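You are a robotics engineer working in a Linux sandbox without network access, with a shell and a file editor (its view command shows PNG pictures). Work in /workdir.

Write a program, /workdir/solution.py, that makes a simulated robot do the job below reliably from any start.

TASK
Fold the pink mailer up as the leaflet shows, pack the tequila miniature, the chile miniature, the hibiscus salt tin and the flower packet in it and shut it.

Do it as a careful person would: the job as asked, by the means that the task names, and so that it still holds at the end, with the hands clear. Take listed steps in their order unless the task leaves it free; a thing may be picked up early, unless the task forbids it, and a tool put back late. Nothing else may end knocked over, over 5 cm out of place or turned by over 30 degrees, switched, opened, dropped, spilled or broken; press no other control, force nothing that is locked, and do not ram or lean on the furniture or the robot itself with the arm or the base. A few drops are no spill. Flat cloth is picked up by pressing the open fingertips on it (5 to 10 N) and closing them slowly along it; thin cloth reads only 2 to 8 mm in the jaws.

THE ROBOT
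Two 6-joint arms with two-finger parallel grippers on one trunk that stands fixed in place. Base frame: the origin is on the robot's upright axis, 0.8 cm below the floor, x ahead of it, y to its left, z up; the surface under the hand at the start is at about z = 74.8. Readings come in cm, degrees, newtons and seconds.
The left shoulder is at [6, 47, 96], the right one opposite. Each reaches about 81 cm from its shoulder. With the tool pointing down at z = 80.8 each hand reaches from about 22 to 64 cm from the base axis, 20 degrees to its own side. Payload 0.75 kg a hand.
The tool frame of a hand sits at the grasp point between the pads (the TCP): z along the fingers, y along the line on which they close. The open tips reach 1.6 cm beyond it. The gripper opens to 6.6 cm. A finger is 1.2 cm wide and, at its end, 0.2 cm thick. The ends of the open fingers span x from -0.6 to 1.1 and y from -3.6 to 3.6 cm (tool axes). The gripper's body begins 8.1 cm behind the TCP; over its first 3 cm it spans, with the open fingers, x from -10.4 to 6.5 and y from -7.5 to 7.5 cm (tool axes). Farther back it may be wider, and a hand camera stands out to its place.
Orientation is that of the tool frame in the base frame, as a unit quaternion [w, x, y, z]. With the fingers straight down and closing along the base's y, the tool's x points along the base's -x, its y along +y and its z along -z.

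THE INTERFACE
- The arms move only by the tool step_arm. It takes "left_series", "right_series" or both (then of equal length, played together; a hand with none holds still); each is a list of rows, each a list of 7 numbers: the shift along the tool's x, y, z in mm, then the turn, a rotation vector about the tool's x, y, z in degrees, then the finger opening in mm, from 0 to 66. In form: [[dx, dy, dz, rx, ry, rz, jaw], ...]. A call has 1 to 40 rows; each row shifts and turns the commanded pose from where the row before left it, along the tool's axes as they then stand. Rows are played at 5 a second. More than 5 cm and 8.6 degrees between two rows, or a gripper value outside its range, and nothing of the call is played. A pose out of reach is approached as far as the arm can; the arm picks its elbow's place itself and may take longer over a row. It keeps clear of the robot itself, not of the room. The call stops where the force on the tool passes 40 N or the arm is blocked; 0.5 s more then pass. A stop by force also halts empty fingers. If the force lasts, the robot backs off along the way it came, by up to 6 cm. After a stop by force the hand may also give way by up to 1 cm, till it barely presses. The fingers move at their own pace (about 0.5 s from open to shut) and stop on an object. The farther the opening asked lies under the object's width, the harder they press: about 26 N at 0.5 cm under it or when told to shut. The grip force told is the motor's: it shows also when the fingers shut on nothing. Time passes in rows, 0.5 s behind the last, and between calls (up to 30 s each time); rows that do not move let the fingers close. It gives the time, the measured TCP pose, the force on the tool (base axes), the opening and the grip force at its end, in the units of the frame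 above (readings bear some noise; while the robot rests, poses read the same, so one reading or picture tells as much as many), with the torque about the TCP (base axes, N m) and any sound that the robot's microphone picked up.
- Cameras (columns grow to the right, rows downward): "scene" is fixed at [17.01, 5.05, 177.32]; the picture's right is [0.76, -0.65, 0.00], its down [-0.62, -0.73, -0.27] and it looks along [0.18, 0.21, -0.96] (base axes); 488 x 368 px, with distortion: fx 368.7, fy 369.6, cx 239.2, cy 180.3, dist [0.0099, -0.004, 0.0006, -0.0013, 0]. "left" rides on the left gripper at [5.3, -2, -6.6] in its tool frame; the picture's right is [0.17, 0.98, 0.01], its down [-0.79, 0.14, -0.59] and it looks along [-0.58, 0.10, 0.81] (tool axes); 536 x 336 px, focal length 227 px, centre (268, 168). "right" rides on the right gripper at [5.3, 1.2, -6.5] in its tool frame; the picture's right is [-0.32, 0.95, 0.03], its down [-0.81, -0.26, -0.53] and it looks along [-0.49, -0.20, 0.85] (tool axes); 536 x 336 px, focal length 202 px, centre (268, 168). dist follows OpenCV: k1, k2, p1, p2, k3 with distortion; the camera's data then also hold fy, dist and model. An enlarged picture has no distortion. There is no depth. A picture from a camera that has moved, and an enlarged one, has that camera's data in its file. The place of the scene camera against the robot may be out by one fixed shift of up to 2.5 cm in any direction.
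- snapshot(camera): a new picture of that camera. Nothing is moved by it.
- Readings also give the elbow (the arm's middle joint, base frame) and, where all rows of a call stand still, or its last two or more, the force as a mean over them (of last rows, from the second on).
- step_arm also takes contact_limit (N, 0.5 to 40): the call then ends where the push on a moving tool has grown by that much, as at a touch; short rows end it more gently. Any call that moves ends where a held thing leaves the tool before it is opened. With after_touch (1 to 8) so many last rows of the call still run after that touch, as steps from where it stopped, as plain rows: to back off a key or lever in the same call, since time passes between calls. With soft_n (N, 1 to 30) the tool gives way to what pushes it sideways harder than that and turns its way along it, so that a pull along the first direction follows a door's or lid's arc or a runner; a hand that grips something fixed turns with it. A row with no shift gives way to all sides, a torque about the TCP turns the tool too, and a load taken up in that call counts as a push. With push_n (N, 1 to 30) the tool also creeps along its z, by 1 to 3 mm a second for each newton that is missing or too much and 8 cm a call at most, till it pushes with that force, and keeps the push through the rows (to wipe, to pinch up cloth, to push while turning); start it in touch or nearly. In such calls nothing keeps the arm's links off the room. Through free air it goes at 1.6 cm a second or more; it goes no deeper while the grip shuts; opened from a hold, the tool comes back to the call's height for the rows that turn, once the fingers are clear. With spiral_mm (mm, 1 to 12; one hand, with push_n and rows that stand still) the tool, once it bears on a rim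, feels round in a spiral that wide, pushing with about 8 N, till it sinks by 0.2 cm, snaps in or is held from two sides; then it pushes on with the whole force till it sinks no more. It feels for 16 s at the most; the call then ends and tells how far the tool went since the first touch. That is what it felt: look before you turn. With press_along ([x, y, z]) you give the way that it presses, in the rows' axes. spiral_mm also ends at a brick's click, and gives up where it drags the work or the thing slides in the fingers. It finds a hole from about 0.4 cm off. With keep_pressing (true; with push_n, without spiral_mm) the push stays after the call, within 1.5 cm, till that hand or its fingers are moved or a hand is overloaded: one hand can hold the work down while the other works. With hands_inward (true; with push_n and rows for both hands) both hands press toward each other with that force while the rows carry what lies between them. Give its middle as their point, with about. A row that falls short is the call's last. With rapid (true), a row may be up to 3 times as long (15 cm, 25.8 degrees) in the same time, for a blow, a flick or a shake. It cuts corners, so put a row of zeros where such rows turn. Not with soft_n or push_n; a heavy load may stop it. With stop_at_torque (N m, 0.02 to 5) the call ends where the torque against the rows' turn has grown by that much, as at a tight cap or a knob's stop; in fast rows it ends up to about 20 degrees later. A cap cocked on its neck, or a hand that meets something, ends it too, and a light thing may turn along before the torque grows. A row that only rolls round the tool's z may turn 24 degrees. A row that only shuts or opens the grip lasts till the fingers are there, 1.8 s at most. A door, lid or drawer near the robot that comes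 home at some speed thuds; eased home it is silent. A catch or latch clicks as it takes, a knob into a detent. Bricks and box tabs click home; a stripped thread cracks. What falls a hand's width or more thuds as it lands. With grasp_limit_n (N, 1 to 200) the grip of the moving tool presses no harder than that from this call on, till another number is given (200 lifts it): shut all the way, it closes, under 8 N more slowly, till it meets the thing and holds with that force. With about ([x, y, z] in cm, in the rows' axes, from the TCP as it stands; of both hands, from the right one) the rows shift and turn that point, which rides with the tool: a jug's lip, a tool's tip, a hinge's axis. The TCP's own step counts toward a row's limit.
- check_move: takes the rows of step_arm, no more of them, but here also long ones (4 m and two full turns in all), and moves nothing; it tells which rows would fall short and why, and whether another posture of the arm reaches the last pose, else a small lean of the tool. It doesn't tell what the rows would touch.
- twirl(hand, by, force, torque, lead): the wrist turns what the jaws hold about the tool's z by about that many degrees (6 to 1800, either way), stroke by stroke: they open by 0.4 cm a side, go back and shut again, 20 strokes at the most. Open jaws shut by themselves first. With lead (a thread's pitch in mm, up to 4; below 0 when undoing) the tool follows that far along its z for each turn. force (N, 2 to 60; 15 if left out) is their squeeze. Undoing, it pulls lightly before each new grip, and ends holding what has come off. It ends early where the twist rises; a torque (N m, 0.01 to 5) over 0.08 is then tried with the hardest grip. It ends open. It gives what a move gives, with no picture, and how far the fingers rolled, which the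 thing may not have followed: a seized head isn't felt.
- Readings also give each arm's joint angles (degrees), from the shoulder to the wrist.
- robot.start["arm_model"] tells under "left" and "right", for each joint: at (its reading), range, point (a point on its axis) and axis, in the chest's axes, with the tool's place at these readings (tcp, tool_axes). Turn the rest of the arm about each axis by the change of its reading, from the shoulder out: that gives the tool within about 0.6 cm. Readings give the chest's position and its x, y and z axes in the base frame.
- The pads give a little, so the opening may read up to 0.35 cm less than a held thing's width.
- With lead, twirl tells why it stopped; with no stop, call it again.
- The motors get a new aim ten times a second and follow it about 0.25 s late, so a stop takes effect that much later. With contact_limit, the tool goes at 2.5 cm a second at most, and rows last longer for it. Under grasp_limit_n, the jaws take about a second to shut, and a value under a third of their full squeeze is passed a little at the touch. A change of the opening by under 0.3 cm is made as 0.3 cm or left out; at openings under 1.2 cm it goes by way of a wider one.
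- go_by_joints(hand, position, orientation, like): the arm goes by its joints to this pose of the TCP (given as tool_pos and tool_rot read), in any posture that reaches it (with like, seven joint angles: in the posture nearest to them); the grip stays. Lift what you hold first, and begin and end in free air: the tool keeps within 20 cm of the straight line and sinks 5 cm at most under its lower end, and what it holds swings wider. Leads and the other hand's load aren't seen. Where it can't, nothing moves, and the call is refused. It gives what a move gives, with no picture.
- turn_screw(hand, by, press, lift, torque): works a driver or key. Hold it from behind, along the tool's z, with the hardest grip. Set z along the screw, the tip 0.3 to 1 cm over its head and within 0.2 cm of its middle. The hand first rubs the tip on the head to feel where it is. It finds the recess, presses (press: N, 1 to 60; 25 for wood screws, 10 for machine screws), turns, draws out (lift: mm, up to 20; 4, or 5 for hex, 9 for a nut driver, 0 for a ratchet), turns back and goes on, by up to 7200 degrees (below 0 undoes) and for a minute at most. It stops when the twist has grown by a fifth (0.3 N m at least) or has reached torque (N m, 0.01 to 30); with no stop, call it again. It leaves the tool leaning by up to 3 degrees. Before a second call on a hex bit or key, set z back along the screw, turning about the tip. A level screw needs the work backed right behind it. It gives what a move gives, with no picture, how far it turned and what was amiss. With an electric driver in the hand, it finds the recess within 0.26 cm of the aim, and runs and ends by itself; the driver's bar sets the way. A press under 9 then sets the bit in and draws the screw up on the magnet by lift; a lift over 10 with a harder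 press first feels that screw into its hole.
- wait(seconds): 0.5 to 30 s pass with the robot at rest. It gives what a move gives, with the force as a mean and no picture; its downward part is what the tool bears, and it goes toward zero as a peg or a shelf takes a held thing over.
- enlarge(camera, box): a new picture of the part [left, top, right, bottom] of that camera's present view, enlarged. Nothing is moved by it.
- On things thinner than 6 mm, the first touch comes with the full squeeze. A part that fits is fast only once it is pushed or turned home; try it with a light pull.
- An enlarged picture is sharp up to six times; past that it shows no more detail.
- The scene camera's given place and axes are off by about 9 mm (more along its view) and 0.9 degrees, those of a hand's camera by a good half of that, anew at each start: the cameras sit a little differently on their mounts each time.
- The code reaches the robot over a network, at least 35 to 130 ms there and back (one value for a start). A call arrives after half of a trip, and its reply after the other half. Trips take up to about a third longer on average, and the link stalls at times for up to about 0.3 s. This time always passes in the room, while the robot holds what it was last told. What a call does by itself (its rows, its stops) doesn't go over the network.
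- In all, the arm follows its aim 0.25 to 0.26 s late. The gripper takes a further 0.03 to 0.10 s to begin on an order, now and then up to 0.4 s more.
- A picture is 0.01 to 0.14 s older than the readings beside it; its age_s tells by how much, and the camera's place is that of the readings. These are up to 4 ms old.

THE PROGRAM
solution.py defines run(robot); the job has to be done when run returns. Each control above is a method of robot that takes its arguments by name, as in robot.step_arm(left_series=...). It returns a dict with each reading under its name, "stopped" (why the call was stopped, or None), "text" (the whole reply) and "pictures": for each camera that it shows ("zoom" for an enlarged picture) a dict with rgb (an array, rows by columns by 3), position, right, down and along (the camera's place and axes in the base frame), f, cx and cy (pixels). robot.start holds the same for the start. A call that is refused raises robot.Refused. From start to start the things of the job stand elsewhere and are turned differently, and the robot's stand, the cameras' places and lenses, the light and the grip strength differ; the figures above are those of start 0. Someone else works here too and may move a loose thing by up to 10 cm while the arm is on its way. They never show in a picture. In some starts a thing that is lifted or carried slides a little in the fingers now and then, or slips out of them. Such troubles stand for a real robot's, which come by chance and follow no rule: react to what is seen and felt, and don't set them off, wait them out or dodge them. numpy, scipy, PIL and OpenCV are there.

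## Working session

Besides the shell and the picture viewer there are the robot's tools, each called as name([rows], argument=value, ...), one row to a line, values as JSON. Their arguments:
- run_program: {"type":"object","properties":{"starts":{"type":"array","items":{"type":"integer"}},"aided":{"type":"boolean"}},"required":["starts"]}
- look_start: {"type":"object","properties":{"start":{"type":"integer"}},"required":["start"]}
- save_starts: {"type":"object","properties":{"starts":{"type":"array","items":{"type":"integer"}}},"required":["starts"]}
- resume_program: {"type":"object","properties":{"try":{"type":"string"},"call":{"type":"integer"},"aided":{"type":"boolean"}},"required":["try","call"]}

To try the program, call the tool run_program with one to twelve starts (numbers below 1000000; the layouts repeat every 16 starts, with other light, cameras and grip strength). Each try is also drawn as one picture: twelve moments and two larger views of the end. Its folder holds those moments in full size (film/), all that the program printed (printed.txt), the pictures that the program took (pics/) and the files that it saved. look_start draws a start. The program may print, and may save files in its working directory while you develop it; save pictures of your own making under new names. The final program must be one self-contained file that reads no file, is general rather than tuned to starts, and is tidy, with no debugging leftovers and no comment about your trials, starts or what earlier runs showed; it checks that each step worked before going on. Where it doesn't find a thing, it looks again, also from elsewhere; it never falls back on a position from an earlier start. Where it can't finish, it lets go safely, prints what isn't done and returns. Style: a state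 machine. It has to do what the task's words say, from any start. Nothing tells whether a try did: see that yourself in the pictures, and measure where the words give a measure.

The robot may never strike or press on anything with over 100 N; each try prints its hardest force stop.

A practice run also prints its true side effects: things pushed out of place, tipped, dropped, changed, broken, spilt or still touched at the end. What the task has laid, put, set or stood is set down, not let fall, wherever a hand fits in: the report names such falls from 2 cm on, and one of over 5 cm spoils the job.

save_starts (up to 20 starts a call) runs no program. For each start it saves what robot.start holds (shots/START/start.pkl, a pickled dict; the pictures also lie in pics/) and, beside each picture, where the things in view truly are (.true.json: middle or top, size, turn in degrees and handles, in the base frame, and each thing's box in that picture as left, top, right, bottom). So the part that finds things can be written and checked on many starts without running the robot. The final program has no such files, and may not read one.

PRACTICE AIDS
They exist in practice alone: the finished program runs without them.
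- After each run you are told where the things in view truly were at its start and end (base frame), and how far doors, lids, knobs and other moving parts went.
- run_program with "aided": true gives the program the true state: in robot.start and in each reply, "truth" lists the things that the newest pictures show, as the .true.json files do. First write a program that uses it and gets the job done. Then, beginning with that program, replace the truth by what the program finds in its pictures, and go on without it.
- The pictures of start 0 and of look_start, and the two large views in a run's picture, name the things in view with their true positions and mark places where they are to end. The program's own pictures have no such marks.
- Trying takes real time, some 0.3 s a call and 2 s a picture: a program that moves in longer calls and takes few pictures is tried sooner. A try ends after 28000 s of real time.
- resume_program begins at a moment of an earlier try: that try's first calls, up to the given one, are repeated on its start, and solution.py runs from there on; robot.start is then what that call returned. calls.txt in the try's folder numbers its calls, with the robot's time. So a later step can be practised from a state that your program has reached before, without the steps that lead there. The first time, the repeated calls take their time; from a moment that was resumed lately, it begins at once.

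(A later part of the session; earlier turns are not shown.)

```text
truly, parts that move: pink mailer right outer wall turns from 90 (shut) to 0 (open) degrees: -0 at the start, -0 to 90.4 on the way, 89.6 at the end; pink mailer right front ear turns from 90 (shut) to 0 (open) degrees: -0 at the start, -11.6 to 151.8 on the way, 89.5 at the end; pink mailer right wall top turns from 90 (shut) to 0 (open) degrees: 0 at the start, 0 to 98.5 on the way, 81 at the end; pink mailer front wall turns from 90 (shut) to 0 (open) degrees: 0 at the start, 0 to 141.8 on the way, 87.8 at the end; pink mailer right inner wall turns from 90 (shut) to 0 (open) degrees: 0 at the start, 0 to 100.2 on the way, 98.2 at the end; pink mailer right back ear turns from 90 (shut) to 0 (open) degrees: 0 at the start, -12.6 to 141.7 on the way, 89.5 at the end; pink mailer back wall turns from 90 (shut) to 0 (open) degrees: -0 at the start, -0.1 to 142 on the way, 90.6 at the end; pink mailer left lid wing turns from 90 (shut) to 0 (open) degrees: 0 at the start, -0.1 to 4 on the way, 0.7 at the end

start 203: the program ran to its end; ended at 643 s after 356 calls; force stops 0; side effects: kit box back is still touched; kit box left dust is still touched; picture: runs/084_start203/film.png
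truly, at the start (base frame, cm): pink mailer middle [30.4, 18.6, 74.7], turned -87.0 degrees; tequila miniature middle [25.1, -8.3, 75.5], turned -39.0 degrees; pink mailer inside top [30.8, 18.6, 74.9], turned -87.0 degrees; chile miniature middle [52.3, 38.9, 75.5], turned -131.0 degrees; hibiscus salt tin middle [29.4, 48.6, 75.4], turned 3.0 degrees; flower packet middle [42.2, -1.4, 75.5], turned -102.0 degrees; pink mailer right wall top middle [31.2, 2.3, 74.7], turned to 0.0 degrees (shut 90.0, open 0.0); pink mailer right outer wall middle [31.0, 5.7, 74.7], turned to -0.0 degrees (shut 90.0, open 0.0); pink mailer right inner wall middle [31.3, -1.0, 74.7], turned to 0.0 degrees (shut 90.0, open 0.0); pink mailer right front ear middle [22.2, 6.1, 74.7], turned to -0.0 degrees (shut 90.0, open 0.0); pink mailer right back ear middle [39.8, 6.9, 74.7], turned to 0.0 degrees (shut 90.0, open 0.0); pink mailer front wall middle [21.5, 18.2, 74.7], turned to 0.0 degrees (shut 90.0, open 0.0); pink mailer left inner wall middle [29.5, 38.2, 74.7], turned to 0.0 degrees (shut 90.0, open 0.0); pink mailer left wall top middle [29.7, 34.8, 74.7], turned to 0.0 degrees (shut 90.0, open 0.0); pink mailer back wall middle [39.4, 19.0, 74.7], turned to -0.0 degrees (shut 90.0, open 0.0); pink mailer left outer wall middle [29.8, 31.5, 74.7], turned to -0.0 degrees (shut 90.0, open 0.0)
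truly, at the end (base frame, cm): pink mailer middle [35.5, 8.7, 74.7], turned -91.0 degrees; tequila miniature middle [24.6, -21.5, 75.5], turned -13.0 degrees; pink mailer inside top [35.9, 8.7, 74.9], turned -91.0 degrees; chile miniature middle [51.8, 42.2, 75.5], turned -131.0 degrees; hibiscus salt tin middle [29.4, 48.6, 75.4], turned 3.0 degrees; flower packet middle [50.1, -17.4, 75.5], turned -39.0 degrees; pink mailer right wall top middle [35.4, -0.8, 80.9], turned to 80.5 degrees (shut 90.0, open 0.0); pink mailer left back ear middle [41.8, 20.7, 77.7], turned to -4.6 degrees (shut 90.0, open 0.0); pink mailer right inner wall middle [35.4, -0.4, 77.9], turned to 98.8 degrees (shut 90.0, open 0.0); pink mailer right outer wall middle [35.4, -1.1, 77.8], turned to 89.6 degrees (shut 90.0, open 0.0); pink mailer right front ear middle [32.0, -0.7, 77.7], turned to 89.5 degrees (shut 90.0, open 0.0); pink mailer left lid wing middle [42.3, 19.5, 86.7], turned to 0.2 degrees (shut 90.0, open 0.0); pink mailer right back ear middle [38.6, -0.9, 77.6], turned to 89.5 degrees (shut 90.0, open 0.0); pink mailer right lid wing middle [41.9, -2.4, 86.6], turned to 0.0 degrees (shut 90.0, open 0.0); pink mailer back wall middle [41.4, 8.6, 77.8], turned to 90.6 degrees (shut 90.0, open 0.0); pink mailer left outer wall middle [35.7, 21.6, 74.8], turned to -0.0 degrees (shut 90.0, open 0.0)
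truly, parts that move: pink mailer right wall top turns from 90 (shut) to 0 (open) degrees: 0 at the start, -1.1 to 99 on the way, 80.5 at the end; pink mailer right outer wall turns from 90 (shut) to 0 (open) degrees: -0 at the start, -0 to 90.4 on the way, 89.6 at the end; pink mailer right inner wall turns from 90 (shut) to 0 (open) degrees: 0 at the start, 0 to 110.1 on the way, 98.8 at the end; pink mailer right front ear turns from 90 (shut) to 0 (open) degrees: -0 at the start, -19.3 to 152.2 on the way, 89.5 at the end; pink mailer right back ear turns from 90 (shut) to 0 (open) degrees: 0 at the start, -18 to 145.8 on the way, 89.5 at the end; pink mailer front wall turns from 90 (shut) to 0 (open) degrees: 0 at the start, 0 to 144.8 on the way, 87.8 at the end; pink mailer left inner wall turns from 90 (shut) to 0 (open) degrees: 0 at the start, 0 to 0 on the way, 0 at the end; pink mailer left wall top turns from 90 (shut) to 0 (open) degrees: 0 at the start, 0 to 0 on the way, 0 at the end

start 204: the program ran to its end; ended at 642 s after 381 calls; force stops 1, the hardest at 40 N; side effects: kit box back is still touched; kit box left dust is still touched; picture: runs/084_start204/film.png
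truly, at the start (base frame, cm): pink mailer middle [29.5, 22.6, 73.9], turned -102.0 degrees; tequila miniature middle [43.6, -15.3, 74.7], turned -51.0 degrees; pink mailer inside top [29.9, 22.5, 74.1], turned -102.0 degrees; chile miniature middle [34.0, -3.0, 74.7], turned -6.0 degrees; hibiscus salt tin middle [52.9, 36.3, 74.7], turned -37.0 degrees; flower packet middle [40.4, 50.2, 74.7], turned 56.0 degrees; pink mailer right inner wall middle [25.5, 3.4, 73.9], turned to 0.0 degrees (shut 90.0, open 0.0); pink mailer right wall top middle [26.1, 6.7, 73.9], turned to 0.0 degrees (shut 90.0, open 0.0); pink mailer right outer wall middle [26.9, 10.0, 73.9], turned to -0.0 degrees (shut 90.0, open 0.0); pink mailer right back ear middle [35.6, 8.9, 73.9], turned to 0.0 degrees (shut 90.0, open 0.0); pink mailer right front ear middle [18.4, 12.6, 73.9], turned to -0.0 degrees (shut 90.0, open 0.0); pink mailer left wall top middle [32.9, 38.6, 73.9], turned to 0.0 degrees (shut 90.0, open 0.0); pink mailer left outer wall middle [32.2, 35.2, 73.9], turned to -0.0 degrees (shut 90.0, open 0.0); pink mailer left inner wall middle [33.6, 41.8, 73.9], turned to 0.0 degrees (shut 90.0, open 0.0); pink mailer right lid wing middle [44.7, 8.2, 73.9], turned to 0.0 degrees (shut 90.0, open 0.0); pink mailer left back ear middle [40.7, 32.6, 73.9], turned to 0.0 degrees (shut 90.0, open 0.0)
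truly, at the end (base frame, cm): pink mailer middle [35.6, 12.1, 74.0], turned -90.0 degrees; tequila miniature middle [51.3, -17.7, 74.7], turned 9.0 degrees; pink mailer inside top [36.0, 12.1, 74.1], turned -90.0 degrees; chile miniature middle [23.0, -9.7, 74.7], turned -37.0 degrees; hibiscus salt tin middle [53.9, 40.7, 74.7], turned -36.0 degrees; pink mailer right wall top middle [35.7, 2.5, 80.1], turned to 80.0 degrees (shut 90.0, open 0.0); pink mailer left back ear middle [41.4, 24.2, 76.9], turned to -0.8 degrees (shut 90.0, open 0.0); pink mailer right inner wall middle [35.7, 2.9, 77.2], turned to 99.3 degrees (shut 90.0, open 0.0); pink mailer right outer wall middle [35.7, 2.2, 77.0], turned to 89.6 degrees (shut 90.0, open 0.0); pink mailer right front ear middle [32.3, 2.5, 77.0], turned to 89.5 degrees (shut 90.0, open 0.0); pink mailer left lid wing middle [41.5, 23.1, 85.9], turned to -0.5 degrees (shut 90.0, open 0.0); pink mailer right back ear middle [38.9, 2.6, 76.8], turned to 89.5 degrees (shut 90.0, open 0.0); pink mailer right lid wing middle [41.7, 1.1, 85.9], turned to 0.0 degrees (shut 90.0, open 0.0); pink mailer back wall middle [41.5, 12.1, 77.0], turned to 90.6 degrees (shut 90.0, open 0.0); pink mailer left outer wall middle [35.5, 25.0, 74.0], turned to 0.1 degrees (shut 90.0, open 0.0); pink mailer lid middle [41.6, 12.1, 85.8], turned to -2.5 degrees (shut 90.0, open 0.0)
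truly, parts that move: pink mailer right inner wall turns from 90 (shut) to 0 (open) degrees: 0 at the start, 0 to 109.7 on the way, 99.3 at the end; pink mailer right wall top turns from 90 (shut) to 0 (open) degrees: 0 at the start, -1.2 to 97.7 on the way, 80 at the end; pink mailer right outer wall turns from 90 (shut) to 0 (open) degrees: -0 at the start, -0 to 90.4 on the way, 89.6 at the end; pink mailer right back ear turns from 90 (shut) to 0 (open) degrees: 0 at the start, -12.8 to 139.5 on the way, 89.5 at the end; pink mailer right front ear turns from 90 (shut) to 0 (open) degrees: -0 at the start, -11.7 to 151.8 on the way, 89.5 at the end; pink mailer left wall top turns from 90 (shut) to 0 (open) degrees: 0 at the start, 0 to 0 on the way, 0 at the end; pink mailer left outer wall turns from 90 (shut) to 0 (open) degrees: -0 at the start, -0 to 0.6 on the way, 0.1 at the end; pink mailer left inner wall turns from 90 (shut) to 0 (open) degrees: 0 at the start, 0 to 0 on the way, -0 at the end
place: stopped in row 8 (left hand): the force on the tool passed its limit at 40 N (the readings are from after the stop); the commanded pose is now the measured one

start 205: the program ran to its end; ended at 547 s after 300 calls; force stops 0; side effects: kit box back is still touched; kit box left dust is still touched; picture: runs/084_start205/film.png
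truly, at the start (base frame, cm): pink mailer middle [48.4, 13.1, 73.4], turned 38.0 degrees; tequila miniature middle [31.2, -11.7, 74.1], turned 154.0 degrees; pink mailer inside top [48.1, 13.5, 73.5], turned 38.0 degrees; chile miniature middle [51.3, 44.7, 74.1], turned -52.0 degrees; hibiscus salt tin middle [51.3, -16.3, 74.1], turned -93.0 degrees; flower packet middle [36.2, 45.8, 74.1], turned 24.0 degrees; pink mailer left inner wall middle [32.9, 1.0, 73.4], turned to 0.0 degrees (shut 90.0, open 0.0); pink mailer lid middle [37.4, 27.1, 73.4], turned to -0.0 degrees (shut 90.0, open 0.0); pink mailer left lid wing middle [28.7, 20.4, 73.4], turned to 0.0 degrees (shut 90.0, open 0.0); pink mailer left wall top middle [35.5, 3.1, 73.4], turned to 0.0 degrees (shut 90.0, open 0.0); pink mailer tuck flap middle [32.2, 33.7, 73.4], turned to -0.0 degrees (shut 90.0, open 0.0); pink mailer back wall middle [42.8, 20.2, 73.4], turned to -0.0 degrees (shut 90.0, open 0.0); pink mailer left outer wall middle [38.2, 5.2, 73.4], turned to -0.0 degrees (shut 90.0, open 0.0); pink mailer left back ear middle [33.4, 12.6, 73.4], turned to 0.0 degrees (shut 90.0, open 0.0); pink mailer left front ear middle [44.3, -1.3, 73.4], turned to -0.0 degrees (shut 90.0, open 0.0); pink mailer right lid wing middle [46.0, 33.9, 73.4], turned to 0.0 degrees (shut 90.0, open 0.0)
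truly, at the end (base frame, cm): pink mailer middle [36.3, 8.8, 73.4], turned -90.0 degrees; tequila miniature middle [44.7, -22.3, 74.1], turned -145.0 degrees; pink mailer inside top [36.7, 8.8, 73.5], turned -90.0 degrees; hibiscus salt tin middle [51.3, -16.3, 74.1], turned -93.0 degrees; flower packet middle [36.2, 45.8, 74.1], turned 24.0 degrees; pink mailer right wall top middle [36.2, -0.7, 79.5], turned to 80.6 degrees (shut 90.0, open 0.0); pink mailer left back ear middle [42.3, 20.9, 76.3], turned to -0.7 degrees (shut 90.0, open 0.0); pink mailer right front ear middle [32.9, -0.6, 76.4], turned to 89.5 degrees (shut 90.0, open 0.0); pink mailer right inner wall middle [36.2, -0.3, 76.6], turned to 98.6 degrees (shut 90.0, open 0.0); pink mailer right outer wall middle [36.2, -1.0, 76.4], turned to 89.6 degrees (shut 90.0, open 0.0); pink mailer left lid wing middle [42.7, 19.7, 85.3], turned to -0.8 degrees (shut 90.0, open 0.0); pink mailer right back ear middle [39.5, -0.7, 76.3], turned to 89.5 degrees (shut 90.0, open 0.0); pink mailer back wall middle [42.2, 8.8, 76.4], turned to 90.4 degrees (shut 90.0, open 0.0); pink mailer right lid wing middle [42.5, -2.2, 85.3], turned to 0.0 degrees (shut 90.0, open 0.0); pink mailer left outer wall middle [36.4, 21.7, 73.4], turned to -0.0 degrees (shut 90.0, open 0.0); pink mailer lid middle [42.6, 8.8, 85.2], turned to -4.6 degrees (shut 90.0, open 0.0)
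truly, parts that move: pink mailer left inner wall turns from 90 (shut) to 0 (open) degrees: 0 at the start, 0 to 0 on the way, 0 at the end; pink mailer lid turns from 90 (shut) to 0 (open) degrees: -0 at the start, -21.1 to 28.9 on the way, -4.6 at the end; pink mailer left lid wing turns from 90 (shut) to 0 (open) degrees: 0 at the start, -2.1 to 0.9 on the way, -0.8 at the end; pink mailer left wall top turns from 90 (shut) to 0 (open) degrees: 0 at the start, 0 to 0 on the way, 0 at the end; pink mailer tuck flap turns from 90 (shut) to 0 (open) degrees: -0 at the start, -10.6 to 9.4 on the way, -1.4 at the end; pink mailer back wall turns from 90 (shut) to 0 (open) degrees: -0 at the start, -0 to 142.6 on the way, 90.4 at the end; pink mailer left outer wall turns from 90 (shut) to 0 (open) degrees: -0 at the start, -0 to 0.2 on the way, -0 at the end; pink mailer left back ear turns from 90 (shut) to 0 (open) degrees: 0 at the start, -13.8 to 0 on the way, -0.7 at the end

start 206: the program ran to its end; ended at 563 s after 318 calls; force stops 0; side effects: kit box back is still touched; kit box left dust is still touched; picture: runs/084_start206/film.png
truly, at the start (base frame, cm): pink mailer middle [34.9, 19.8, 74.2], turned -85.0 degrees; tequila miniature middle [38.5, -9.8, 74.9], turned -103.0 degrees; pink mailer inside top [35.3, 19.8, 74.3], turned -85.0 degrees; chile miniature middle [27.8, -14.3, 74.9], turned 0.0 degrees; hibiscus salt tin middle [51.9, 41.4, 75.0], turned 97.0 degrees; flower packet middle [33.3, 49.5, 75.0], turned 95.0 degrees; pink mailer right front ear middle [27.1, 7.0, 74.2], turned to -0.0 degrees (shut 90.0, open 0.0); pink mailer right wall top middle [36.2, 3.6, 74.2], turned to 0.0 degrees (shut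 90.0, open 0.0); pink mailer right inner wall middle [36.5, 0.3, 74.2], turned to 0.0 degrees (shut 90.0, open 0.0); pink mailer right outer wall middle [36.0, 7.0, 74.2], turned to -0.0 degrees (shut 90.0, open 0.0); pink mailer front wall middle [26.0, 19.1, 74.2], turned to 0.0 degrees (shut 90.0, open 0.0); pink mailer right back ear middle [44.7, 8.5, 74.2], turned to 0.0 degrees (shut 90.0, open 0.0); pink mailer left inner wall middle [33.3, 39.4, 74.2], turned to 0.0 degrees (shut 90.0, open 0.0); pink mailer left wall top middle [33.6, 36.0, 74.2], turned to 0.0 degrees (shut 90.0, open 0.0); pink mailer left outer wall middle [33.9, 32.7, 74.2], turned to -0.0 degrees (shut 90.0, open 0.0); pink mailer left back ear middle [42.7, 32.6, 74.2], turned to 0.0 degrees (shut 90.0, open 0.0)
truly, at the end (base frame, cm): pink mailer middle [35.6, 9.4, 74.2], turned -88.0 degrees; tequila miniature middle [44.6, -18.1, 74.9], turned -73.0 degrees; pink mailer inside top [36.0, 9.4, 74.4], turned -88.0 degrees; chile miniature middle [55.0, -16.3, 74.9], turned 30.0 degrees; pink mailer right wall top middle [36.0, -0.1, 80.3], turned to 80.2 degrees (shut 90.0, open 0.0); pink mailer left back ear middle [41.0, 21.7, 77.2], turned to -0.6 degrees (shut 90.0, open 0.0); pink mailer right inner wall middle [36.0, 0.3, 77.4], turned to 99.0 degrees (shut 90.0, open 0.0); pink mailer right outer wall middle [36.0, -0.4, 77.3], turned to 89.6 degrees (shut 90.0, open 0.0); pink mailer right front ear middle [32.6, -0.2, 77.2], turned to 89.5 degrees (shut 90.0, open 0.0); pink mailer left lid wing middle [41.7, 20.6, 86.2], turned to -2.8 degrees (shut 90.0, open 0.0); pink mailer right back ear middle [39.2, 0.0, 77.1], turned to 89.5 degrees (shut 90.0, open 0.0);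 pink mailer right lid wing middle [42.4, -1.3, 86.1], turned to 0.0 degrees (shut 90.0, open 0.0); pink mailer back wall middle [41.5, 9.6, 77.3], turned to 90.2 degrees (shut 90.0, open 0.0); pink mailer left outer wall middle [35.1, 22.3, 74.3], turned to 0.1 degrees (shut 90.0, open 0.0); pink mailer lid middle [42.0, 9.6, 86.0], turned to -5.4 degrees (shut 90.0, open 0.0); pink mailer left wall top middle [35.0, 25.7, 74.3], turned to -0.0 degrees (shut 90.0, open 0.0)
truly, parts that move: pink mailer right front ear turns from 90 (shut) to 0 (open) degrees: -0 at the start, -10.1 to 151 on the way, 89.5 at the end; pink mailer right wall top turns from 90 (shut) to 0 (open) degrees: 0 at the start, 0 to 98.4 on the way, 80.2 at the end; pink mailer right inner wall turns from 90 (shut) to 0 (open) degrees: 0 at the start, -1 to 100.7 on the way, 99 at the end; pink mailer right outer wall turns from 90 (shut) to 0 (open) degrees: -0 at the start, -0 to 90.4 on the way, 89.6 at the end; pink mailer front wall turns from 90 (shut) to 0 (open) degrees: 0 at the start, 0 to 141.1 on the way, 87.6 at the end; pink mailer right back ear turns from 90 (shut) to 0 (open) degrees: 0 at the start, -14 to 139.9 on the way, 89.5 at the end; pink mailer left inner wall turns from 90 (shut) to 0 (open) degrees: 0 at the start, 0 to 0 on the way, -0 at the end; pink mailer left wall top turns from 90 (shut) to 0 (open) degrees: 0 at the start, 0 to 0 on the way, -0 at the end

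start 207: the program ran to its end; ended at 591 s after 339 calls; force stops 0; side effects: kit box back is still touched; kit box left dust is still touched; picture: runs/084_start207/film.png
truly, at the start (base frame, cm): pink mailer middle [29.7, 21.7, 73.9], turned -90.0 degrees; tequila miniature middle [26.6, 51.1, 74.7], turned -84.0 degrees; pink mailer inside top [30.1, 21.7, 74.0], turned -90.0 degrees; chile miniature middle [33.6, -13.4, 74.7], turned -150.0 degrees; hibiscus salt tin middle [50.9, 48.4, 74.6], turned 25.0 degrees; flower packet middle [23.0, -11.1, 74.6], turned -52.0 degrees; pink mailer right inner wall middle [29.5, 2.1, 73.9], turned to 0.0 degrees (shut 90.0, open 0.0); pink mailer right wall top middle [29.6, 5.4, 73.9], turned to 0.0 degrees (shut 90.0, open 0.0); pink mailer right outer wall middle [29.6, 8.8, 73.9], turned to -0.0 degrees (shut 90.0, open 0.0); pink mailer left wall top middle [29.8, 38.0, 73.9], turned to 0.0 degrees (shut 90.0, open 0.0); pink mailer left front ear middle [21.0, 33.9, 73.9], turned to -0.0 degrees (shut 90.0, open 0.0); pink mailer left inner wall middle [29.8, 41.3, 73.9], turned to 0.0 degrees (shut 90.0, open 0.0); pink mailer right front ear middle [20.8, 9.6, 73.9], turned to -0.0 degrees (shut 90.0, open 0.0); pink mailer left outer wall middle [29.8, 34.6, 73.9], turned to -0.0 degrees (shut 90.0, open 0.0); pink mailer right back ear middle [38.4, 9.5, 73.9], turned to 0.0 degrees (shut 90.0, open 0.0); pink mailer left back ear middle [38.6, 33.7, 73.9], turned to 0.0 degrees (shut 90.0, open 0.0)
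truly, at the end (base frame, cm): pink mailer middle [36.1, 13.1, 73.9], turned -90.0 degrees; pink mailer inside top [36.5, 13.1, 74.0], turned -90.0 degrees; chile miniature middle [57.0, -12.4, 74.7], turned -90.0 degrees; flower packet middle [24.0, -15.3, 74.6], turned -56.0 degrees; pink mailer right wall top middle [36.1, 3.5, 80.0], turned to 79.9 degrees (shut 90.0, open 0.0); pink mailer left back ear middle [42.1, 25.1, 76.8], turned to -0.7 degrees (shut 90.0, open 0.0); pink mailer right inner wall middle [36.1, 3.9, 77.1], turned to 99.3 degrees (shut 90.0, open 0.0); pink mailer right outer wall middle [36.1, 3.2, 76.9], turned to 89.6 degrees (shut 90.0, open 0.0); pink mailer right front ear middle [32.7, 3.6, 76.9], turned to 89.5 degrees (shut 90.0, open 0.0); pink mailer left lid wing middle [42.7, 24.0, 85.8], turned to -1.0 degrees (shut 90.0, open 0.0); pink mailer right back ear middle [39.3, 3.5, 76.8], turned to 89.5 degrees (shut 90.0, open 0.0); pink mailer right lid wing middle [42.6, 2.1, 85.8], turned to 0.0 degrees (shut 90.0, open 0.0); pink mailer back wall middle [42.0, 13.0, 76.9], turned to 90.7 degrees (shut 90.0, open 0.0); pink mailer left outer wall middle [36.2, 26.0, 73.9], turned to 0.4 degrees (shut 90.0, open 0.0); pink mailer lid middle [42.6, 13.0, 85.7], turned to -7.3 degrees (shut 90.0, open 0.0); pink mailer left wall top middle [36.2, 29.3, 73.9], turned to -0.0 degrees (shut 90.0, open 0.0)
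truly, parts that move: pink mailer right inner wall turns from 90 (shut) to 0 (open) degrees: 0 at the start, 0 to 110.7 on the way, 99.3 at the end; pink mailer right wall top turns from 90 (shut) to 0 (open) degrees: 0 at the start, 0 to 98.2 on the way, 79.9 at the end; pink mailer right outer wall turns from 90 (shut) to 0 (open) degrees: -0 at the start, -0 to 90.4 on the way, 89.6 at the end; pink mailer left wall top turns from 90 (shut) to 0 (open) degrees: 0 at the start, 0 to 0 on the way, -0 at the end; pink mailer left front ear turns from 90 (shut) to 0 (open) degrees: -0 at the start, -13.5 to 0.1 on the way, -1.1 at the end; pink mailer left inner wall turns from 90 (shut) to 0 (open) degrees: 0 at the start, 0 to 0 on the way, -0 at the end; pink mailer right front ear turns from 90 (shut) to 0 (open) degrees: -0 at the start, -13.5 to 154.2 on the way, 89.5 at the end; pink mailer left outer wall turns from 90 (shut) to 0 (open) degrees: -0 at the start, -0 to 0.6 on the way, 0.4 at the end
clear: the flower packet is not where it was
clear: the flower packet is not where it was

start 208: the program ran to its end; ended at 651 s after 370 calls; force stops 0; side effects: kit box back is still touched; kit box left dust is still touched; picture: runs/084_start208/film.png
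truly, at the start (base frame, cm): pink mailer middle [42.5, 23.2, 75.0], turned 86.0 degrees; tequila miniature middle [30.9, -17.4, 75.7], turned 110.0 degrees; pink mailer inside top [42.1, 23.2, 75.1], turned 86.0 degrees; chile miniature middle [24.7, 41.4, 75.7], turned 115.0 degrees; hibiscus salt tin middle [53.7, -7.2, 75.7], turned 24.0 degrees; flower packet middle [60.6, 41.6, 75.8], turned -106.0 degrees; pink mailer left back ear middle [32.8, 11.8, 75.0], turned to 0.0 degrees (shut 90.0, open 0.0); pink mailer left lid wing middle [23.9, 13.6, 75.0], turned to 0.0 degrees (shut 90.0, open 0.0); pink mailer left inner wall middle [41.0, 3.6, 75.0], turned to 0.0 degrees (shut 90.0, open 0.0); pink mailer left wall top middle [41.3, 6.9, 75.0], turned to 0.0 degrees (shut 90.0, open 0.0); pink mailer left outer wall middle [41.5, 10.3, 75.0], turned to -0.0 degrees (shut 90.0, open 0.0); pink mailer back wall middle [33.5, 23.8, 75.0], turned to -0.0 degrees (shut 90.0, open 0.0); pink mailer lid middle [24.8, 24.5, 75.0], turned to -0.0 degrees (shut 90.0, open 0.0); pink mailer left front ear middle [50.4, 10.5, 75.0], turned to -0.0 degrees (shut 90.0, open 0.0); pink mailer right back ear middle [34.6, 35.9, 75.0], turned to 0.0 degrees (shut 90.0, open 0.0); pink mailer tuck flap middle [16.4, 25.1, 75.0], turned to -0.0 degrees (shut 90.0, open 0.0)
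truly, at the end (base frame, cm): pink mailer middle [35.4, 9.2, 75.0], turned -90.0 degrees; tequila miniature middle [44.2, -21.4, 75.7], turned 76.0 degrees; pink mailer inside top [35.8, 9.2, 75.2], turned -90.0 degrees; chile miniature middle [25.9, 47.0, 75.7], turned 112.0 degrees; hibiscus salt tin middle [54.9, -12.6, 75.7], turned 24.0 degrees; pink mailer right wall top middle [35.4, -0.3, 81.1], turned to 80.2 degrees (shut 90.0, open 0.0); pink mailer left back ear middle [41.5, 21.3, 78.0], turned to -5.8 degrees (shut 90.0, open 0.0); pink mailer right inner wall middle [35.4, 0.1, 78.2], turned to 99.0 degrees (shut 90.0, open 0.0); pink mailer right outer wall middle [35.4, -0.6, 78.1], turned to 89.6 degrees (shut 90.0, open 0.0); pink mailer right front ear middle [32.0, -0.3, 78.0], turned to 89.5 degrees (shut 90.0, open 0.0); pink mailer left lid wing middle [42.0, 20.1, 87.0], turned to 1.4 degrees (shut 90.0, open 0.0); pink mailer right back ear middle [38.7, -0.3, 77.9], turned to 89.5 degrees (shut 90.0, open 0.0); pink mailer right lid wing middle [42.1, -1.8, 86.9], turned to 0.0 degrees (shut 90.0, open 0.0); pink mailer back wall middle [41.3, 9.2, 78.1], turned to 90.6 degrees (shut 90.0, open 0.0); pink mailer left outer wall middle [35.4, 22.1, 75.1], turned to 0.0 degrees (shut 90.0, open 0.0); pink mailer lid middle [42.1, 9.2, 86.8], turned to -8.6 degrees (shut 90.0, open 0.0)
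truly, parts that move: pink mailer left back ear turns from 90 (shut) to 0 (open) degrees: 0 at the start, -20 to 0.1 on the way, -5.8 at the end; pink mailer left lid wing turns from 90 (shut) to 0 (open) degrees: 0 at the start, -1.3 to 3.1 on the way, 1.4 at the end; pink mailer left inner wall turns from 90 (shut) to 0 (open) degrees: 0 at the start, 0 to 0 on the way, 0 at the end; pink mailer left wall top turns from 90 (shut) to 0 (open) degrees: 0 at the start, 0 to 0 on the way, 0 at the end; pink mailer left outer wall turns from 90 (shut) to 0 (open) degrees: -0 at the start, -0 to 0.4 on the way, 0 at the end; pink mailer back wall turns from 90 (shut) to 0 (open) degrees: -0 at the start, -0.2 to 144.7 on the way, 90.6 at the end; pink mailer lid turns from 90 (shut) to 0 (open) degrees: -0 at the start, -24.5 to 31.8 on the way, -8.6 at the end; pink mailer left front ear turns from 90 (shut) to 0 (open) degrees: -0 at the start, -18.9 to 0.2 on the way, -7.8 at the end

start 209: the program ran to its end; ended at 565 s after 312 calls; force stops 0; side effects: kit box back is still touched; kit box left dust is still touched; picture: runs/084_start209/film.png
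truly, at the start (base frame, cm): pink mailer middle [30.9, 24.3, 75.1], turned -102.0 degrees; tequila miniature middle [36.8, -13.8, 75.8], turned 98.0 degrees; pink mailer inside top [31.3, 24.2, 75.3], turned -102.0 degrees; chile miniature middle [43.0, -0.8, 75.8], turned -175.0 degrees; hibiscus salt tin middle [32.1, 51.8, 75.8], turned 100.0 degrees; flower packet middle [39.8, 55.1, 75.9], turned 7.0 degrees; pink mailer right inner wall middle [26.9, 5.1, 75.1], turned to 0.0 degrees (shut 90.0, open 0.0); pink mailer right back ear middle [37.1, 10.6, 75.1], turned to 0.0 degrees (shut 90.0, open 0.0); pink mailer right wall top middle [27.6, 8.4, 75.1], turned to 0.0 degrees (shut 90.0, open 0.0); pink mailer right outer wall middle [28.3, 11.7, 75.1], turned to -0.0 degrees (shut 90.0, open 0.0); pink mailer right lid wing middle [46.1, 9.9, 75.1], turned to 0.0 degrees (shut 90.0, open 0.0); pink mailer right front ear middle [19.8, 14.3, 75.1], turned to -0.0 degrees (shut 90.0, open 0.0); pink mailer back wall middle [39.7, 22.4, 75.1], turned to -0.0 degrees (shut 90.0, open 0.0); pink mailer lid middle [48.3, 20.6, 75.1], turned to -0.0 degrees (shut 90.0, open 0.0); pink mailer left inner wall middle [35.0, 43.5, 75.1], turned to 0.0 degrees (shut 90.0, open 0.0); pink mailer left wall top middle [34.3, 40.2, 75.1], turned to 0.0 degrees (shut 90.0, open 0.0)
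truly, at the end (base frame, cm): pink mailer middle [36.4, 13.6, 75.1], turned -89.0 degrees; tequila miniature middle [25.2, -9.8, 75.8], turned 8.0 degrees; pink mailer inside top [36.8, 13.6, 75.3], turned -89.0 degrees; chile miniature middle [52.4, -13.7, 75.8], turned 92.0 degrees; hibiscus salt tin middle [32.1, 51.8, 75.8], turned 100.0 degrees; flower packet middle [39.8, 55.1, 75.9], turned 7.0 degrees; pink mailer right wall top middle [36.5, 4.1, 81.3], turned to 80.5 degrees (shut 90.0, open 0.0); pink mailer left back ear middle [42.3, 25.8, 78.0], turned to -5.1 degrees (shut 90.0, open 0.0); pink mailer right inner wall middle [36.5, 4.5, 78.3], turned to 98.7 degrees (shut 90.0, open 0.0); pink mailer right outer wall middle [36.5, 3.7, 78.2], turned to 89.6 degrees (shut 90.0, open 0.0); pink mailer right front ear middle [33.1, 4.0, 78.1], turned to 89.5 degrees (shut 90.0, open 0.0); pink mailer left lid wing middle [42.4, 24.6, 87.1], turned to 3.2 degrees (shut 90.0, open 0.0); pink mailer right back ear middle [39.8, 4.1, 78.0], turned to 89.5 degrees (shut 90.0, open 0.0); pink mailer right lid wing middle [42.9, 2.7, 87.0], turned to -0.0 degrees (shut 90.0, open 0.0); pink mailer back wall middle [42.3, 13.7, 78.2], turned to 90.4 degrees (shut 90.0, open 0.0); pink mailer left outer wall middle [36.2, 26.5, 75.1], turned to 0.0 degrees (shut 90.0, open 0.0)
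truly, parts that move: pink mailer right inner wall turns from 90 (shut) to 0 (open) degrees: 0 at the start, 0 to 109.8 on the way, 98.7 at the end; pink mailer right back ear turns from 90 (shut) to 0 (open) degrees: 0 at the start, -17 to 144 on the way, 89.5 at the end; pink mailer right wall top turns from 90 (shut) to 0 (open) degrees: 0 at the start, -1.3 to 99.1 on the way, 80.5 at the end; pink mailer right outer wall turns from 90 (shut) to 0 (open) degrees: -0 at the start, -0 to 90.4 on the way, 89.6 at the end; pink mailer right lid wing turns from 90 (shut) to 0 (open) degrees: 0 at the start, 0 to 0 on the way, -0 at the end; pink mailer right front ear turns from 90 (shut) to 0 (open) degrees: -0 at the start, -20.7 to 154.6 on the way, 89.5 at the end; pink mailer back wall turns from 90 (shut) to 0 (open) degrees: -0 at the start, -0.2 to 143.6 on the way, 90.4 at the end; pink mailer lid turns from 90 (shut) to 0 (open) degrees: -0 at the start, -23.4 to 31.4 on the way, -4.6 at the end

start 210: the program ran to its end; ended at 676 s after 400 calls; force stops 0; side effects: kit box back is still touched; kit box left dust is still touched; picture: runs/084_start210/film.png
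truly, at the start (base frame, cm): pink mailer middle [33.3, 10.9, 75.0], turned -62.0 degrees; tequila miniature middle [39.2, 41.6, 75.7], turned 13.0 degrees; pink mailer inside top [33.7, 11.1, 75.1], turned -62.0 degrees; chile miniature middle [47.6, -13.5, 75.7], turned 60.0 degrees; hibiscus salt tin middle [55.8, 39.6, 75.8], turned -11.0 degrees; flower packet middle [30.3, -12.3, 75.8], turned -153.0 degrees; pink mailer right outer wall middle [39.5, -0.4, 75.0], turned to -0.0 degrees (shut 90.0, open 0.0); pink mailer right front ear middle [31.3, -3.9, 75.0], turned to -0.0 degrees (shut 90.0, open 0.0); pink mailer right wall top middle [41.1, -3.4, 75.0], turned to 0.0 degrees (shut 90.0, open 0.0); pink mailer right inner wall middle [42.7, -6.3, 75.0], turned to 0.0 degrees (shut 90.0, open 0.0); pink mailer front wall middle [25.5, 6.7, 75.0], turned to 0.0 degrees (shut 90.0, open 0.0); pink mailer right back ear middle [46.8, 4.5, 75.0], turned to 0.0 degrees (shut 90.0, open 0.0); pink mailer back wall middle [41.2, 15.2, 75.0], turned to -0.0 degrees (shut 90.0, open 0.0); pink mailer right lid wing middle [54.2, 9.8, 75.0], turned to 0.0 degrees (shut 90.0, open 0.0); pink mailer lid middle [48.9, 19.4, 75.0], turned to -0.0 degrees (shut 90.0, open 0.0); pink mailer left outer wall middle [27.2, 22.3, 75.0], turned to -0.0 degrees (shut 90.0, open 0.0)
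truly, at the end (base frame, cm): pink mailer middle [35.6, 8.7, 75.0], turned -88.0 degrees; tequila miniature middle [39.9, 45.9, 75.7], turned 74.0 degrees; pink mailer inside top [36.0, 8.7, 75.2], turned -88.0 degrees; chile miniature middle [48.6, -17.9, 75.7], turned 90.0 degrees; hibiscus salt tin middle [55.8, 39.6, 75.8], turned -11.0 degrees; flower packet middle [23.5, -13.5, 75.8], turned 114.0 degrees; pink mailer right inner wall middle [36.0, -2.0, 81.5], turned to 69.6 degrees (shut 90.0, open 0.0); pink mailer left back ear middle [41.3, 21.0, 77.9], turned to -5.1 degrees (shut 90.0, open 0.0); pink mailer right wall top middle [36.0, -4.9, 80.2], turned to 38.9 degrees (shut 90.0, open 0.0); pink mailer left lid wing middle [41.8, 19.9, 86.9], turned to -0.8 degrees (shut 90.0, open 0.0); pink mailer right front ear middle [32.4, -0.9, 78.1], turned to 88.9 degrees (shut 90.0, open 0.0); pink mailer right lid wing middle [42.4, -2.0, 86.9], turned to 0.0 degrees (shut 90.0, open 0.0); pink mailer right back ear middle [39.1, -0.7, 77.9], turned to 89.4 degrees (shut 90.0, open 0.0); pink mailer right outer wall middle [36.0, -3.0, 77.4], turned to 51.8 degrees (shut 90.0, open 0.0); pink mailer back wall middle [41.5, 8.9, 78.1], turned to 91.1 degrees (shut 90.0, open 0.0); pink mailer left outer wall middle [35.2, 21.6, 75.0], turned to 0.1 degrees (shut 90.0, open 0.0)
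truly, parts that move: pink mailer right outer wall turns from 90 (shut) to 0 (open) degrees: -0 at the start, -0 to 90.4 on the way, 51.8 at the end; pink mailer right front ear turns from 90 (shut) to 0 (open) degrees: -0 at the start, -18.2 to 151.1 on the way, 88.9 at the end; pink mailer right wall top turns from 90 (shut) to 0 (open) degrees: 0 at the start, -1 to 75.7 on the way, 38.9 at the end; pink mailer right inner wall turns from 90 (shut) to 0 (open) degrees: 0 at the start, 0 to 116.5 on the way, 69.6 at the end; pink mailer front wall turns from 90 (shut) to 0 (open) degrees: 0 at the start, 0 to 144.3 on the way, 85.9 at the end; pink mailer right back ear turns from 90 (shut) to 0 (open) degrees: 0 at the start, -16.5 to 151.4 on the way, 89.4 at the end; pink mailer back wall turns from 90 (shut) to 0 (open) degrees: -0 at the start, -0.1 to 143.4 on the way, 91.1 at the end; pink mailer right lid wing turns from 90 (shut) to 0 (open) degrees: 0 at the start, 0 to 0 on the way, 0 at the end

start 211: the program ran to its end; ended at 582 s after 324 calls; force stops 0; side effects: kit box back is still touched; kit box left dust is still touched; picture: runs/084_start211/film.png
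truly, at the start (base frame, cm): pink mailer middle [50.9, 17.7, 73.8], turned 103.0 degrees; tequila miniature middle [49.1, -16.7, 74.5], turned -115.0 degrees; pink mailer inside top [50.5, 17.6, 73.9], turned 103.0 degrees; chile miniature middle [52.7, 48.9, 74.5], turned 49.0 degrees; hibiscus salt tin middle [28.5, 49.0, 74.6], turned 166.0 degrees; flower packet middle [29.7, -12.2, 74.5], turned -89.0 degrees; pink mailer right inner wall middle [46.7, 36.8, 73.8], turned to 0.0 degrees (shut 90.0, open 0.0); pink mailer right wall top middle [47.4, 33.6, 73.8], turned to 0.0 degrees (shut 90.0, open 0.0); pink mailer right outer wall middle [48.1, 30.3, 73.8], turned to -0.0 degrees (shut 90.0, open 0.0); pink mailer right back ear middle [39.7, 27.6, 73.8], turned to 0.0 degrees (shut 90.0, open 0.0); pink mailer left lid wing middle [35.9, 3.1, 73.8], turned to 0.0 degrees (shut 90.0, open 0.0); pink mailer right front ear middle [56.9, 31.4, 73.8], turned to -0.0 degrees (shut 90.0, open 0.0); pink mailer right lid wing middle [31.1, 24.5, 73.8], turned to 0.0 degrees (shut 90.0, open 0.0); pink mailer tuck flap middle [25.4, 12.0, 73.8], turned to -0.0 degrees (shut 90.0, open 0.0); pink mailer left back ear middle [44.9, 3.9, 73.8], turned to 0.0 degrees (shut 90.0, open 0.0); pink mailer lid middle [33.6, 13.8, 73.8], turned to -0.0 degrees (shut 90.0, open 0.0)
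truly, at the end (base frame, cm): pink mailer middle [36.5, 7.9, 73.8], turned -89.0 degrees; tequila miniature middle [49.2, -18.1, 74.5], turned -85.0 degrees; pink mailer inside top [36.9, 7.9, 74.0], turned -89.0 degrees; hibiscus salt tin middle [28.5, 49.0, 74.6], turned 166.0 degrees; flower packet middle [58.3, -25.5, 74.5], turned 0.0 degrees; pink mailer right wall top middle [36.7, -1.6, 80.0], turned to 80.4 degrees (shut 90.0, open 0.0); pink mailer left back ear middle [42.0, 20.1, 76.7], turned to -0.6 degrees (shut 90.0, open 0.0); pink mailer right inner wall middle [36.7, -1.2, 77.0], turned to 98.8 degrees (shut 90.0, open 0.0); pink mailer right front ear middle [33.3, -1.7, 76.8], turned to 89.5 degrees (shut 90.0, open 0.0); pink mailer right outer wall middle [36.7, -2.0, 76.9], turned to 89.6 degrees (shut 90.0, open 0.0); pink mailer left lid wing middle [41.8, 19.0, 85.7], turned to 2.8 degrees (shut 90.0, open 0.0); pink mailer right back ear middle [39.9, -1.5, 76.7], turned to 89.5 degrees (shut 90.0, open 0.0); pink mailer right lid wing middle [42.4, -2.9, 85.7], turned to 0.0 degrees (shut 90.0, open 0.0); pink mailer left outer wall middle [36.1, 20.8, 73.8], turned to 0.0 degrees (shut 90.0, open 0.0); pink mailer back wall middle [42.3, 8.0, 76.9], turned to 91.0 degrees (shut 90.0, open 0.0); pink mailer lid middle [42.2, 8.0, 85.6], turned to -0.4 degrees (shut 90.0, open 0.0)
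truly, parts that move: pink mailer right inner wall turns from 90 (shut) to 0 (open) degrees: 0 at the start, 0 to 109.7 on the way, 98.8 at the end; pink mailer right wall top turns from 90 (shut) to 0 (open) degrees: 0 at the start, -1.2 to 93.9 on the way, 80.4 at the end; pink mailer right outer wall turns from 90 (shut) to 0 (open) degrees: -0 at the start, -0 to 90.3 on the way, 89.6 at the end; pink mailer right back ear turns from 90 (shut) to 0 (open) degrees: 0 at the start, -14 to 138.8 on the way, 89.5 at the end; pink mailer left lid wing turns from 90 (shut) to 0 (open) degrees: 0 at the start, 0 to 5.1 on the way, 2.8 at the end; pink mailer right front ear turns from 90 (shut) to 0 (open) degrees: -0 at the start, -10.2 to 154.1 on the way, 89.5 at the end; pink mailer right lid wing turns from 90 (shut) to 0 (open) degrees: 0 at the start, 0 to 0 on the way, 0 at the end; pink mailer tuck flap turns from 90 (shut) to 0 (open) degrees: -0 at the start, -11.1 to 9.5 on the way, -1.3 at the end
```

```bash
cd /workdir && tail -n 25 runs/084_start202/out.txt | cut -c1-220; for d in runs/084_*; do echo $d $(tail -n 2 $d/out.txt | head -1); done; echo; tail -n 45 runs/084_start210/out.txt | cut -c1-200
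```

```text
  up [3.23 4.61] -0.89
[275] raise_edge: RWT=8 RIW=7 | [-0.2  0.  -0.3] 0.82 | err +0.02 -0.03 +0.2 RIW+5
[283] raise_side: ROW=32 RWT=23 RIW=22 | [-0.4  0.3  0.4] 0.77 | err -0.07 +0.00 +0.3 RWT-6 RIW+8
  iron [ 8.53 -0.96  5.94] [-1.  -4.5 13.1]
[289] raise_side: RFE=90 RBE=90 ROW=90 RWT=71 RIW=18 | [ 0.1  0.  -0.3] 0.76 | err -0.04 +0.02 +0.0 RWT-8 RIW+7
=== roll_side at call 289, 534s, cpu 62
   >> 290 stopped in row 13 (right hand): the held thing left the tool; the commanded pose is now the measured one
  wall 2.05 [ 9.48 -1.26  1.45]
   >> 294 heard: click, click
  tilt 0.85 [10.02 -1.49  1.54]
  drag 0.92 [ 9.97 -1.45  0.46]
Traceback (most recent call last):
  File "solution.py", line 2308, in run
    robot.job=j; experiment(j,name)
                 ~~~~~~~~~~^^^^^^^^
  File "solution.py", line 2359, in experiment
    j.work(globals().get('FIRST') or name)
    ~~~~~~^^^^^^^^^^^^^^^^^^^^^^^^^^^^^^^^
  File "solution.py", line 2220, in work
    state = getattr(self, state)()
  File "solution.py", line 1993, in roll_side
    self.look({outer: 90}, {top: 86, inner: 93, 'front wall': 89, 'back wall': 90})
               ^^^^^
NameError: name 'outer' is not defined. Did you mean: 'Porter'?

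runs/084_start200 NameError: name 'outer' is not defined. Did you mean: 'Porter'?
runs/084_start201 NameError: name 'outer' is not defined. Did you mean: 'Porter'?
runs/084_start202 NameError: name 'outer' is not defined. Did you mean: 'Porter'?
runs/084_start203 NameError: name 'outer' is not defined. Did you mean: 'Porter'?
runs/084_start204 NameError: name 'outer' is not defined. Did you mean: 'Porter'?
runs/084_start205 NameError: name 'outer' is not defined. Did you mean: 'Porter'?
runs/084_start206 NameError: name 'outer' is not defined. Did you mean: 'Porter'?
runs/084_start207 NameError: name 'outer' is not defined. Did you mean: 'Porter'?
runs/084_start208 NameError: name 'outer' is not defined. Did you mean: 'Porter'?
runs/084_start209 NameError: name 'outer' is not defined. Did you mean: 'Porter'?
runs/084_start210 NameError: name 'outer' is not defined. Did you mean: 'Porter'?
runs/084_start211 NameError: name 'outer' is not defined. Did you mean: 'Porter'?

[317] fold_ear: RBE=88 | [-0.1 -0.1 -0.5] 0.68 | err +0.06 +0.12 +0.0 
=== raise_side at call 317, 538s, cpu 61
  land [-0.42 -0.2 ]
  edge [-0.15 -0.18]
  edge [ 0.11 -0.18]
  seat [ 0.11 -0.2 ]
  up [3.6  5.05] -0.72
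[332] raise_edge: RWT=7 RIW=13 | [-0.3 -0.1 -0.3] 0.70 | err -0.03 +0.16 +0.3 RWT+8 RIW-6
[341] raise_side: ROW=35 RWT=22 RIW=25 | [-0.2  0.2 -0.1] 0.64 | err +0.07 +0.15 +0.0 RWT+13 RIW-15
  iron [ 8.3  -0.98  6.04] [ 1.4 -1.8 12.3]
[347] raise_side: RFE=90 RBE=90 ROW=91 RWT=72 RIW=18 | [-0.1 -0.   0.3] 0.57 | err -0.09 +0.20 +0.2 RWT+17 RIW-19
=== roll_side at call 347, 593s, cpu 71
   >> 349 stopped in row 4 (right hand): the held thing left the tool; the commanded pose is now the measured one
  wall 0.84 [ 9.84 -1.29  1.16]
  drag 0.91 [ 9.85 -1.18  0.76]
  wall 0.87 [ 9.82 -1.36  1.19]
  drag 0.84 [ 9.8  -1.34  1.11]
  wall 0.84 [ 9.75 -1.23  1.26]
  drag 0.91 [ 9.83 -1.26  0.51]
  wall 0.84 [ 9.81 -1.42  1.02]
  drag 0.91 [ 9.88 -1.48  0.17]
  wall 0.84 [ 9.82 -1.32  1.04]
  drag 0.91 [ 9.81 -1.29  0.77]
  wall 0.84 [ 9.86 -1.4   1.14]
  drag 0.84 [ 9.85 -1.37  1.11]
   >> 386 stopped in row 5 (right hand): the held thing left the tool; the commanded pose is now the measured one
  wall 0.84 [ 9.81 -1.26  1.21]
  drag 0.91 [ 9.81 -1.19  0.59]
   >> 393 stopped in row 5 (right hand): the held thing left the tool; the commanded pose is now the measured one
  wall 0.84 [ 9.84 -1.3   1.02]
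  drag 0.84 [ 9.84 -1.28  0.99]
Traceback (most recent call last):
  File "solution.py", line 2308, in run
    robot.job=j; experiment(j,name)
                 ~~~~~~~~~~^^^^^^^^
  File "solution.py", line 2359, in experiment
    j.work(globals().get('FIRST') or name)
    ~~~~~~^^^^^^^^^^^^^^^^^^^^^^^^^^^^^^^^
  File "solution.py", line 2220, in work
    state = getattr(self, state)()
  File "solution.py", line 1993, in roll_side
    self.look({outer: 90}, {top: 86, inner: 93, 'front wall': 89, 'back wall': 90})
               ^^^^^
NameError: name 'outer' is not defined. Did you mean: 'Porter'?
```

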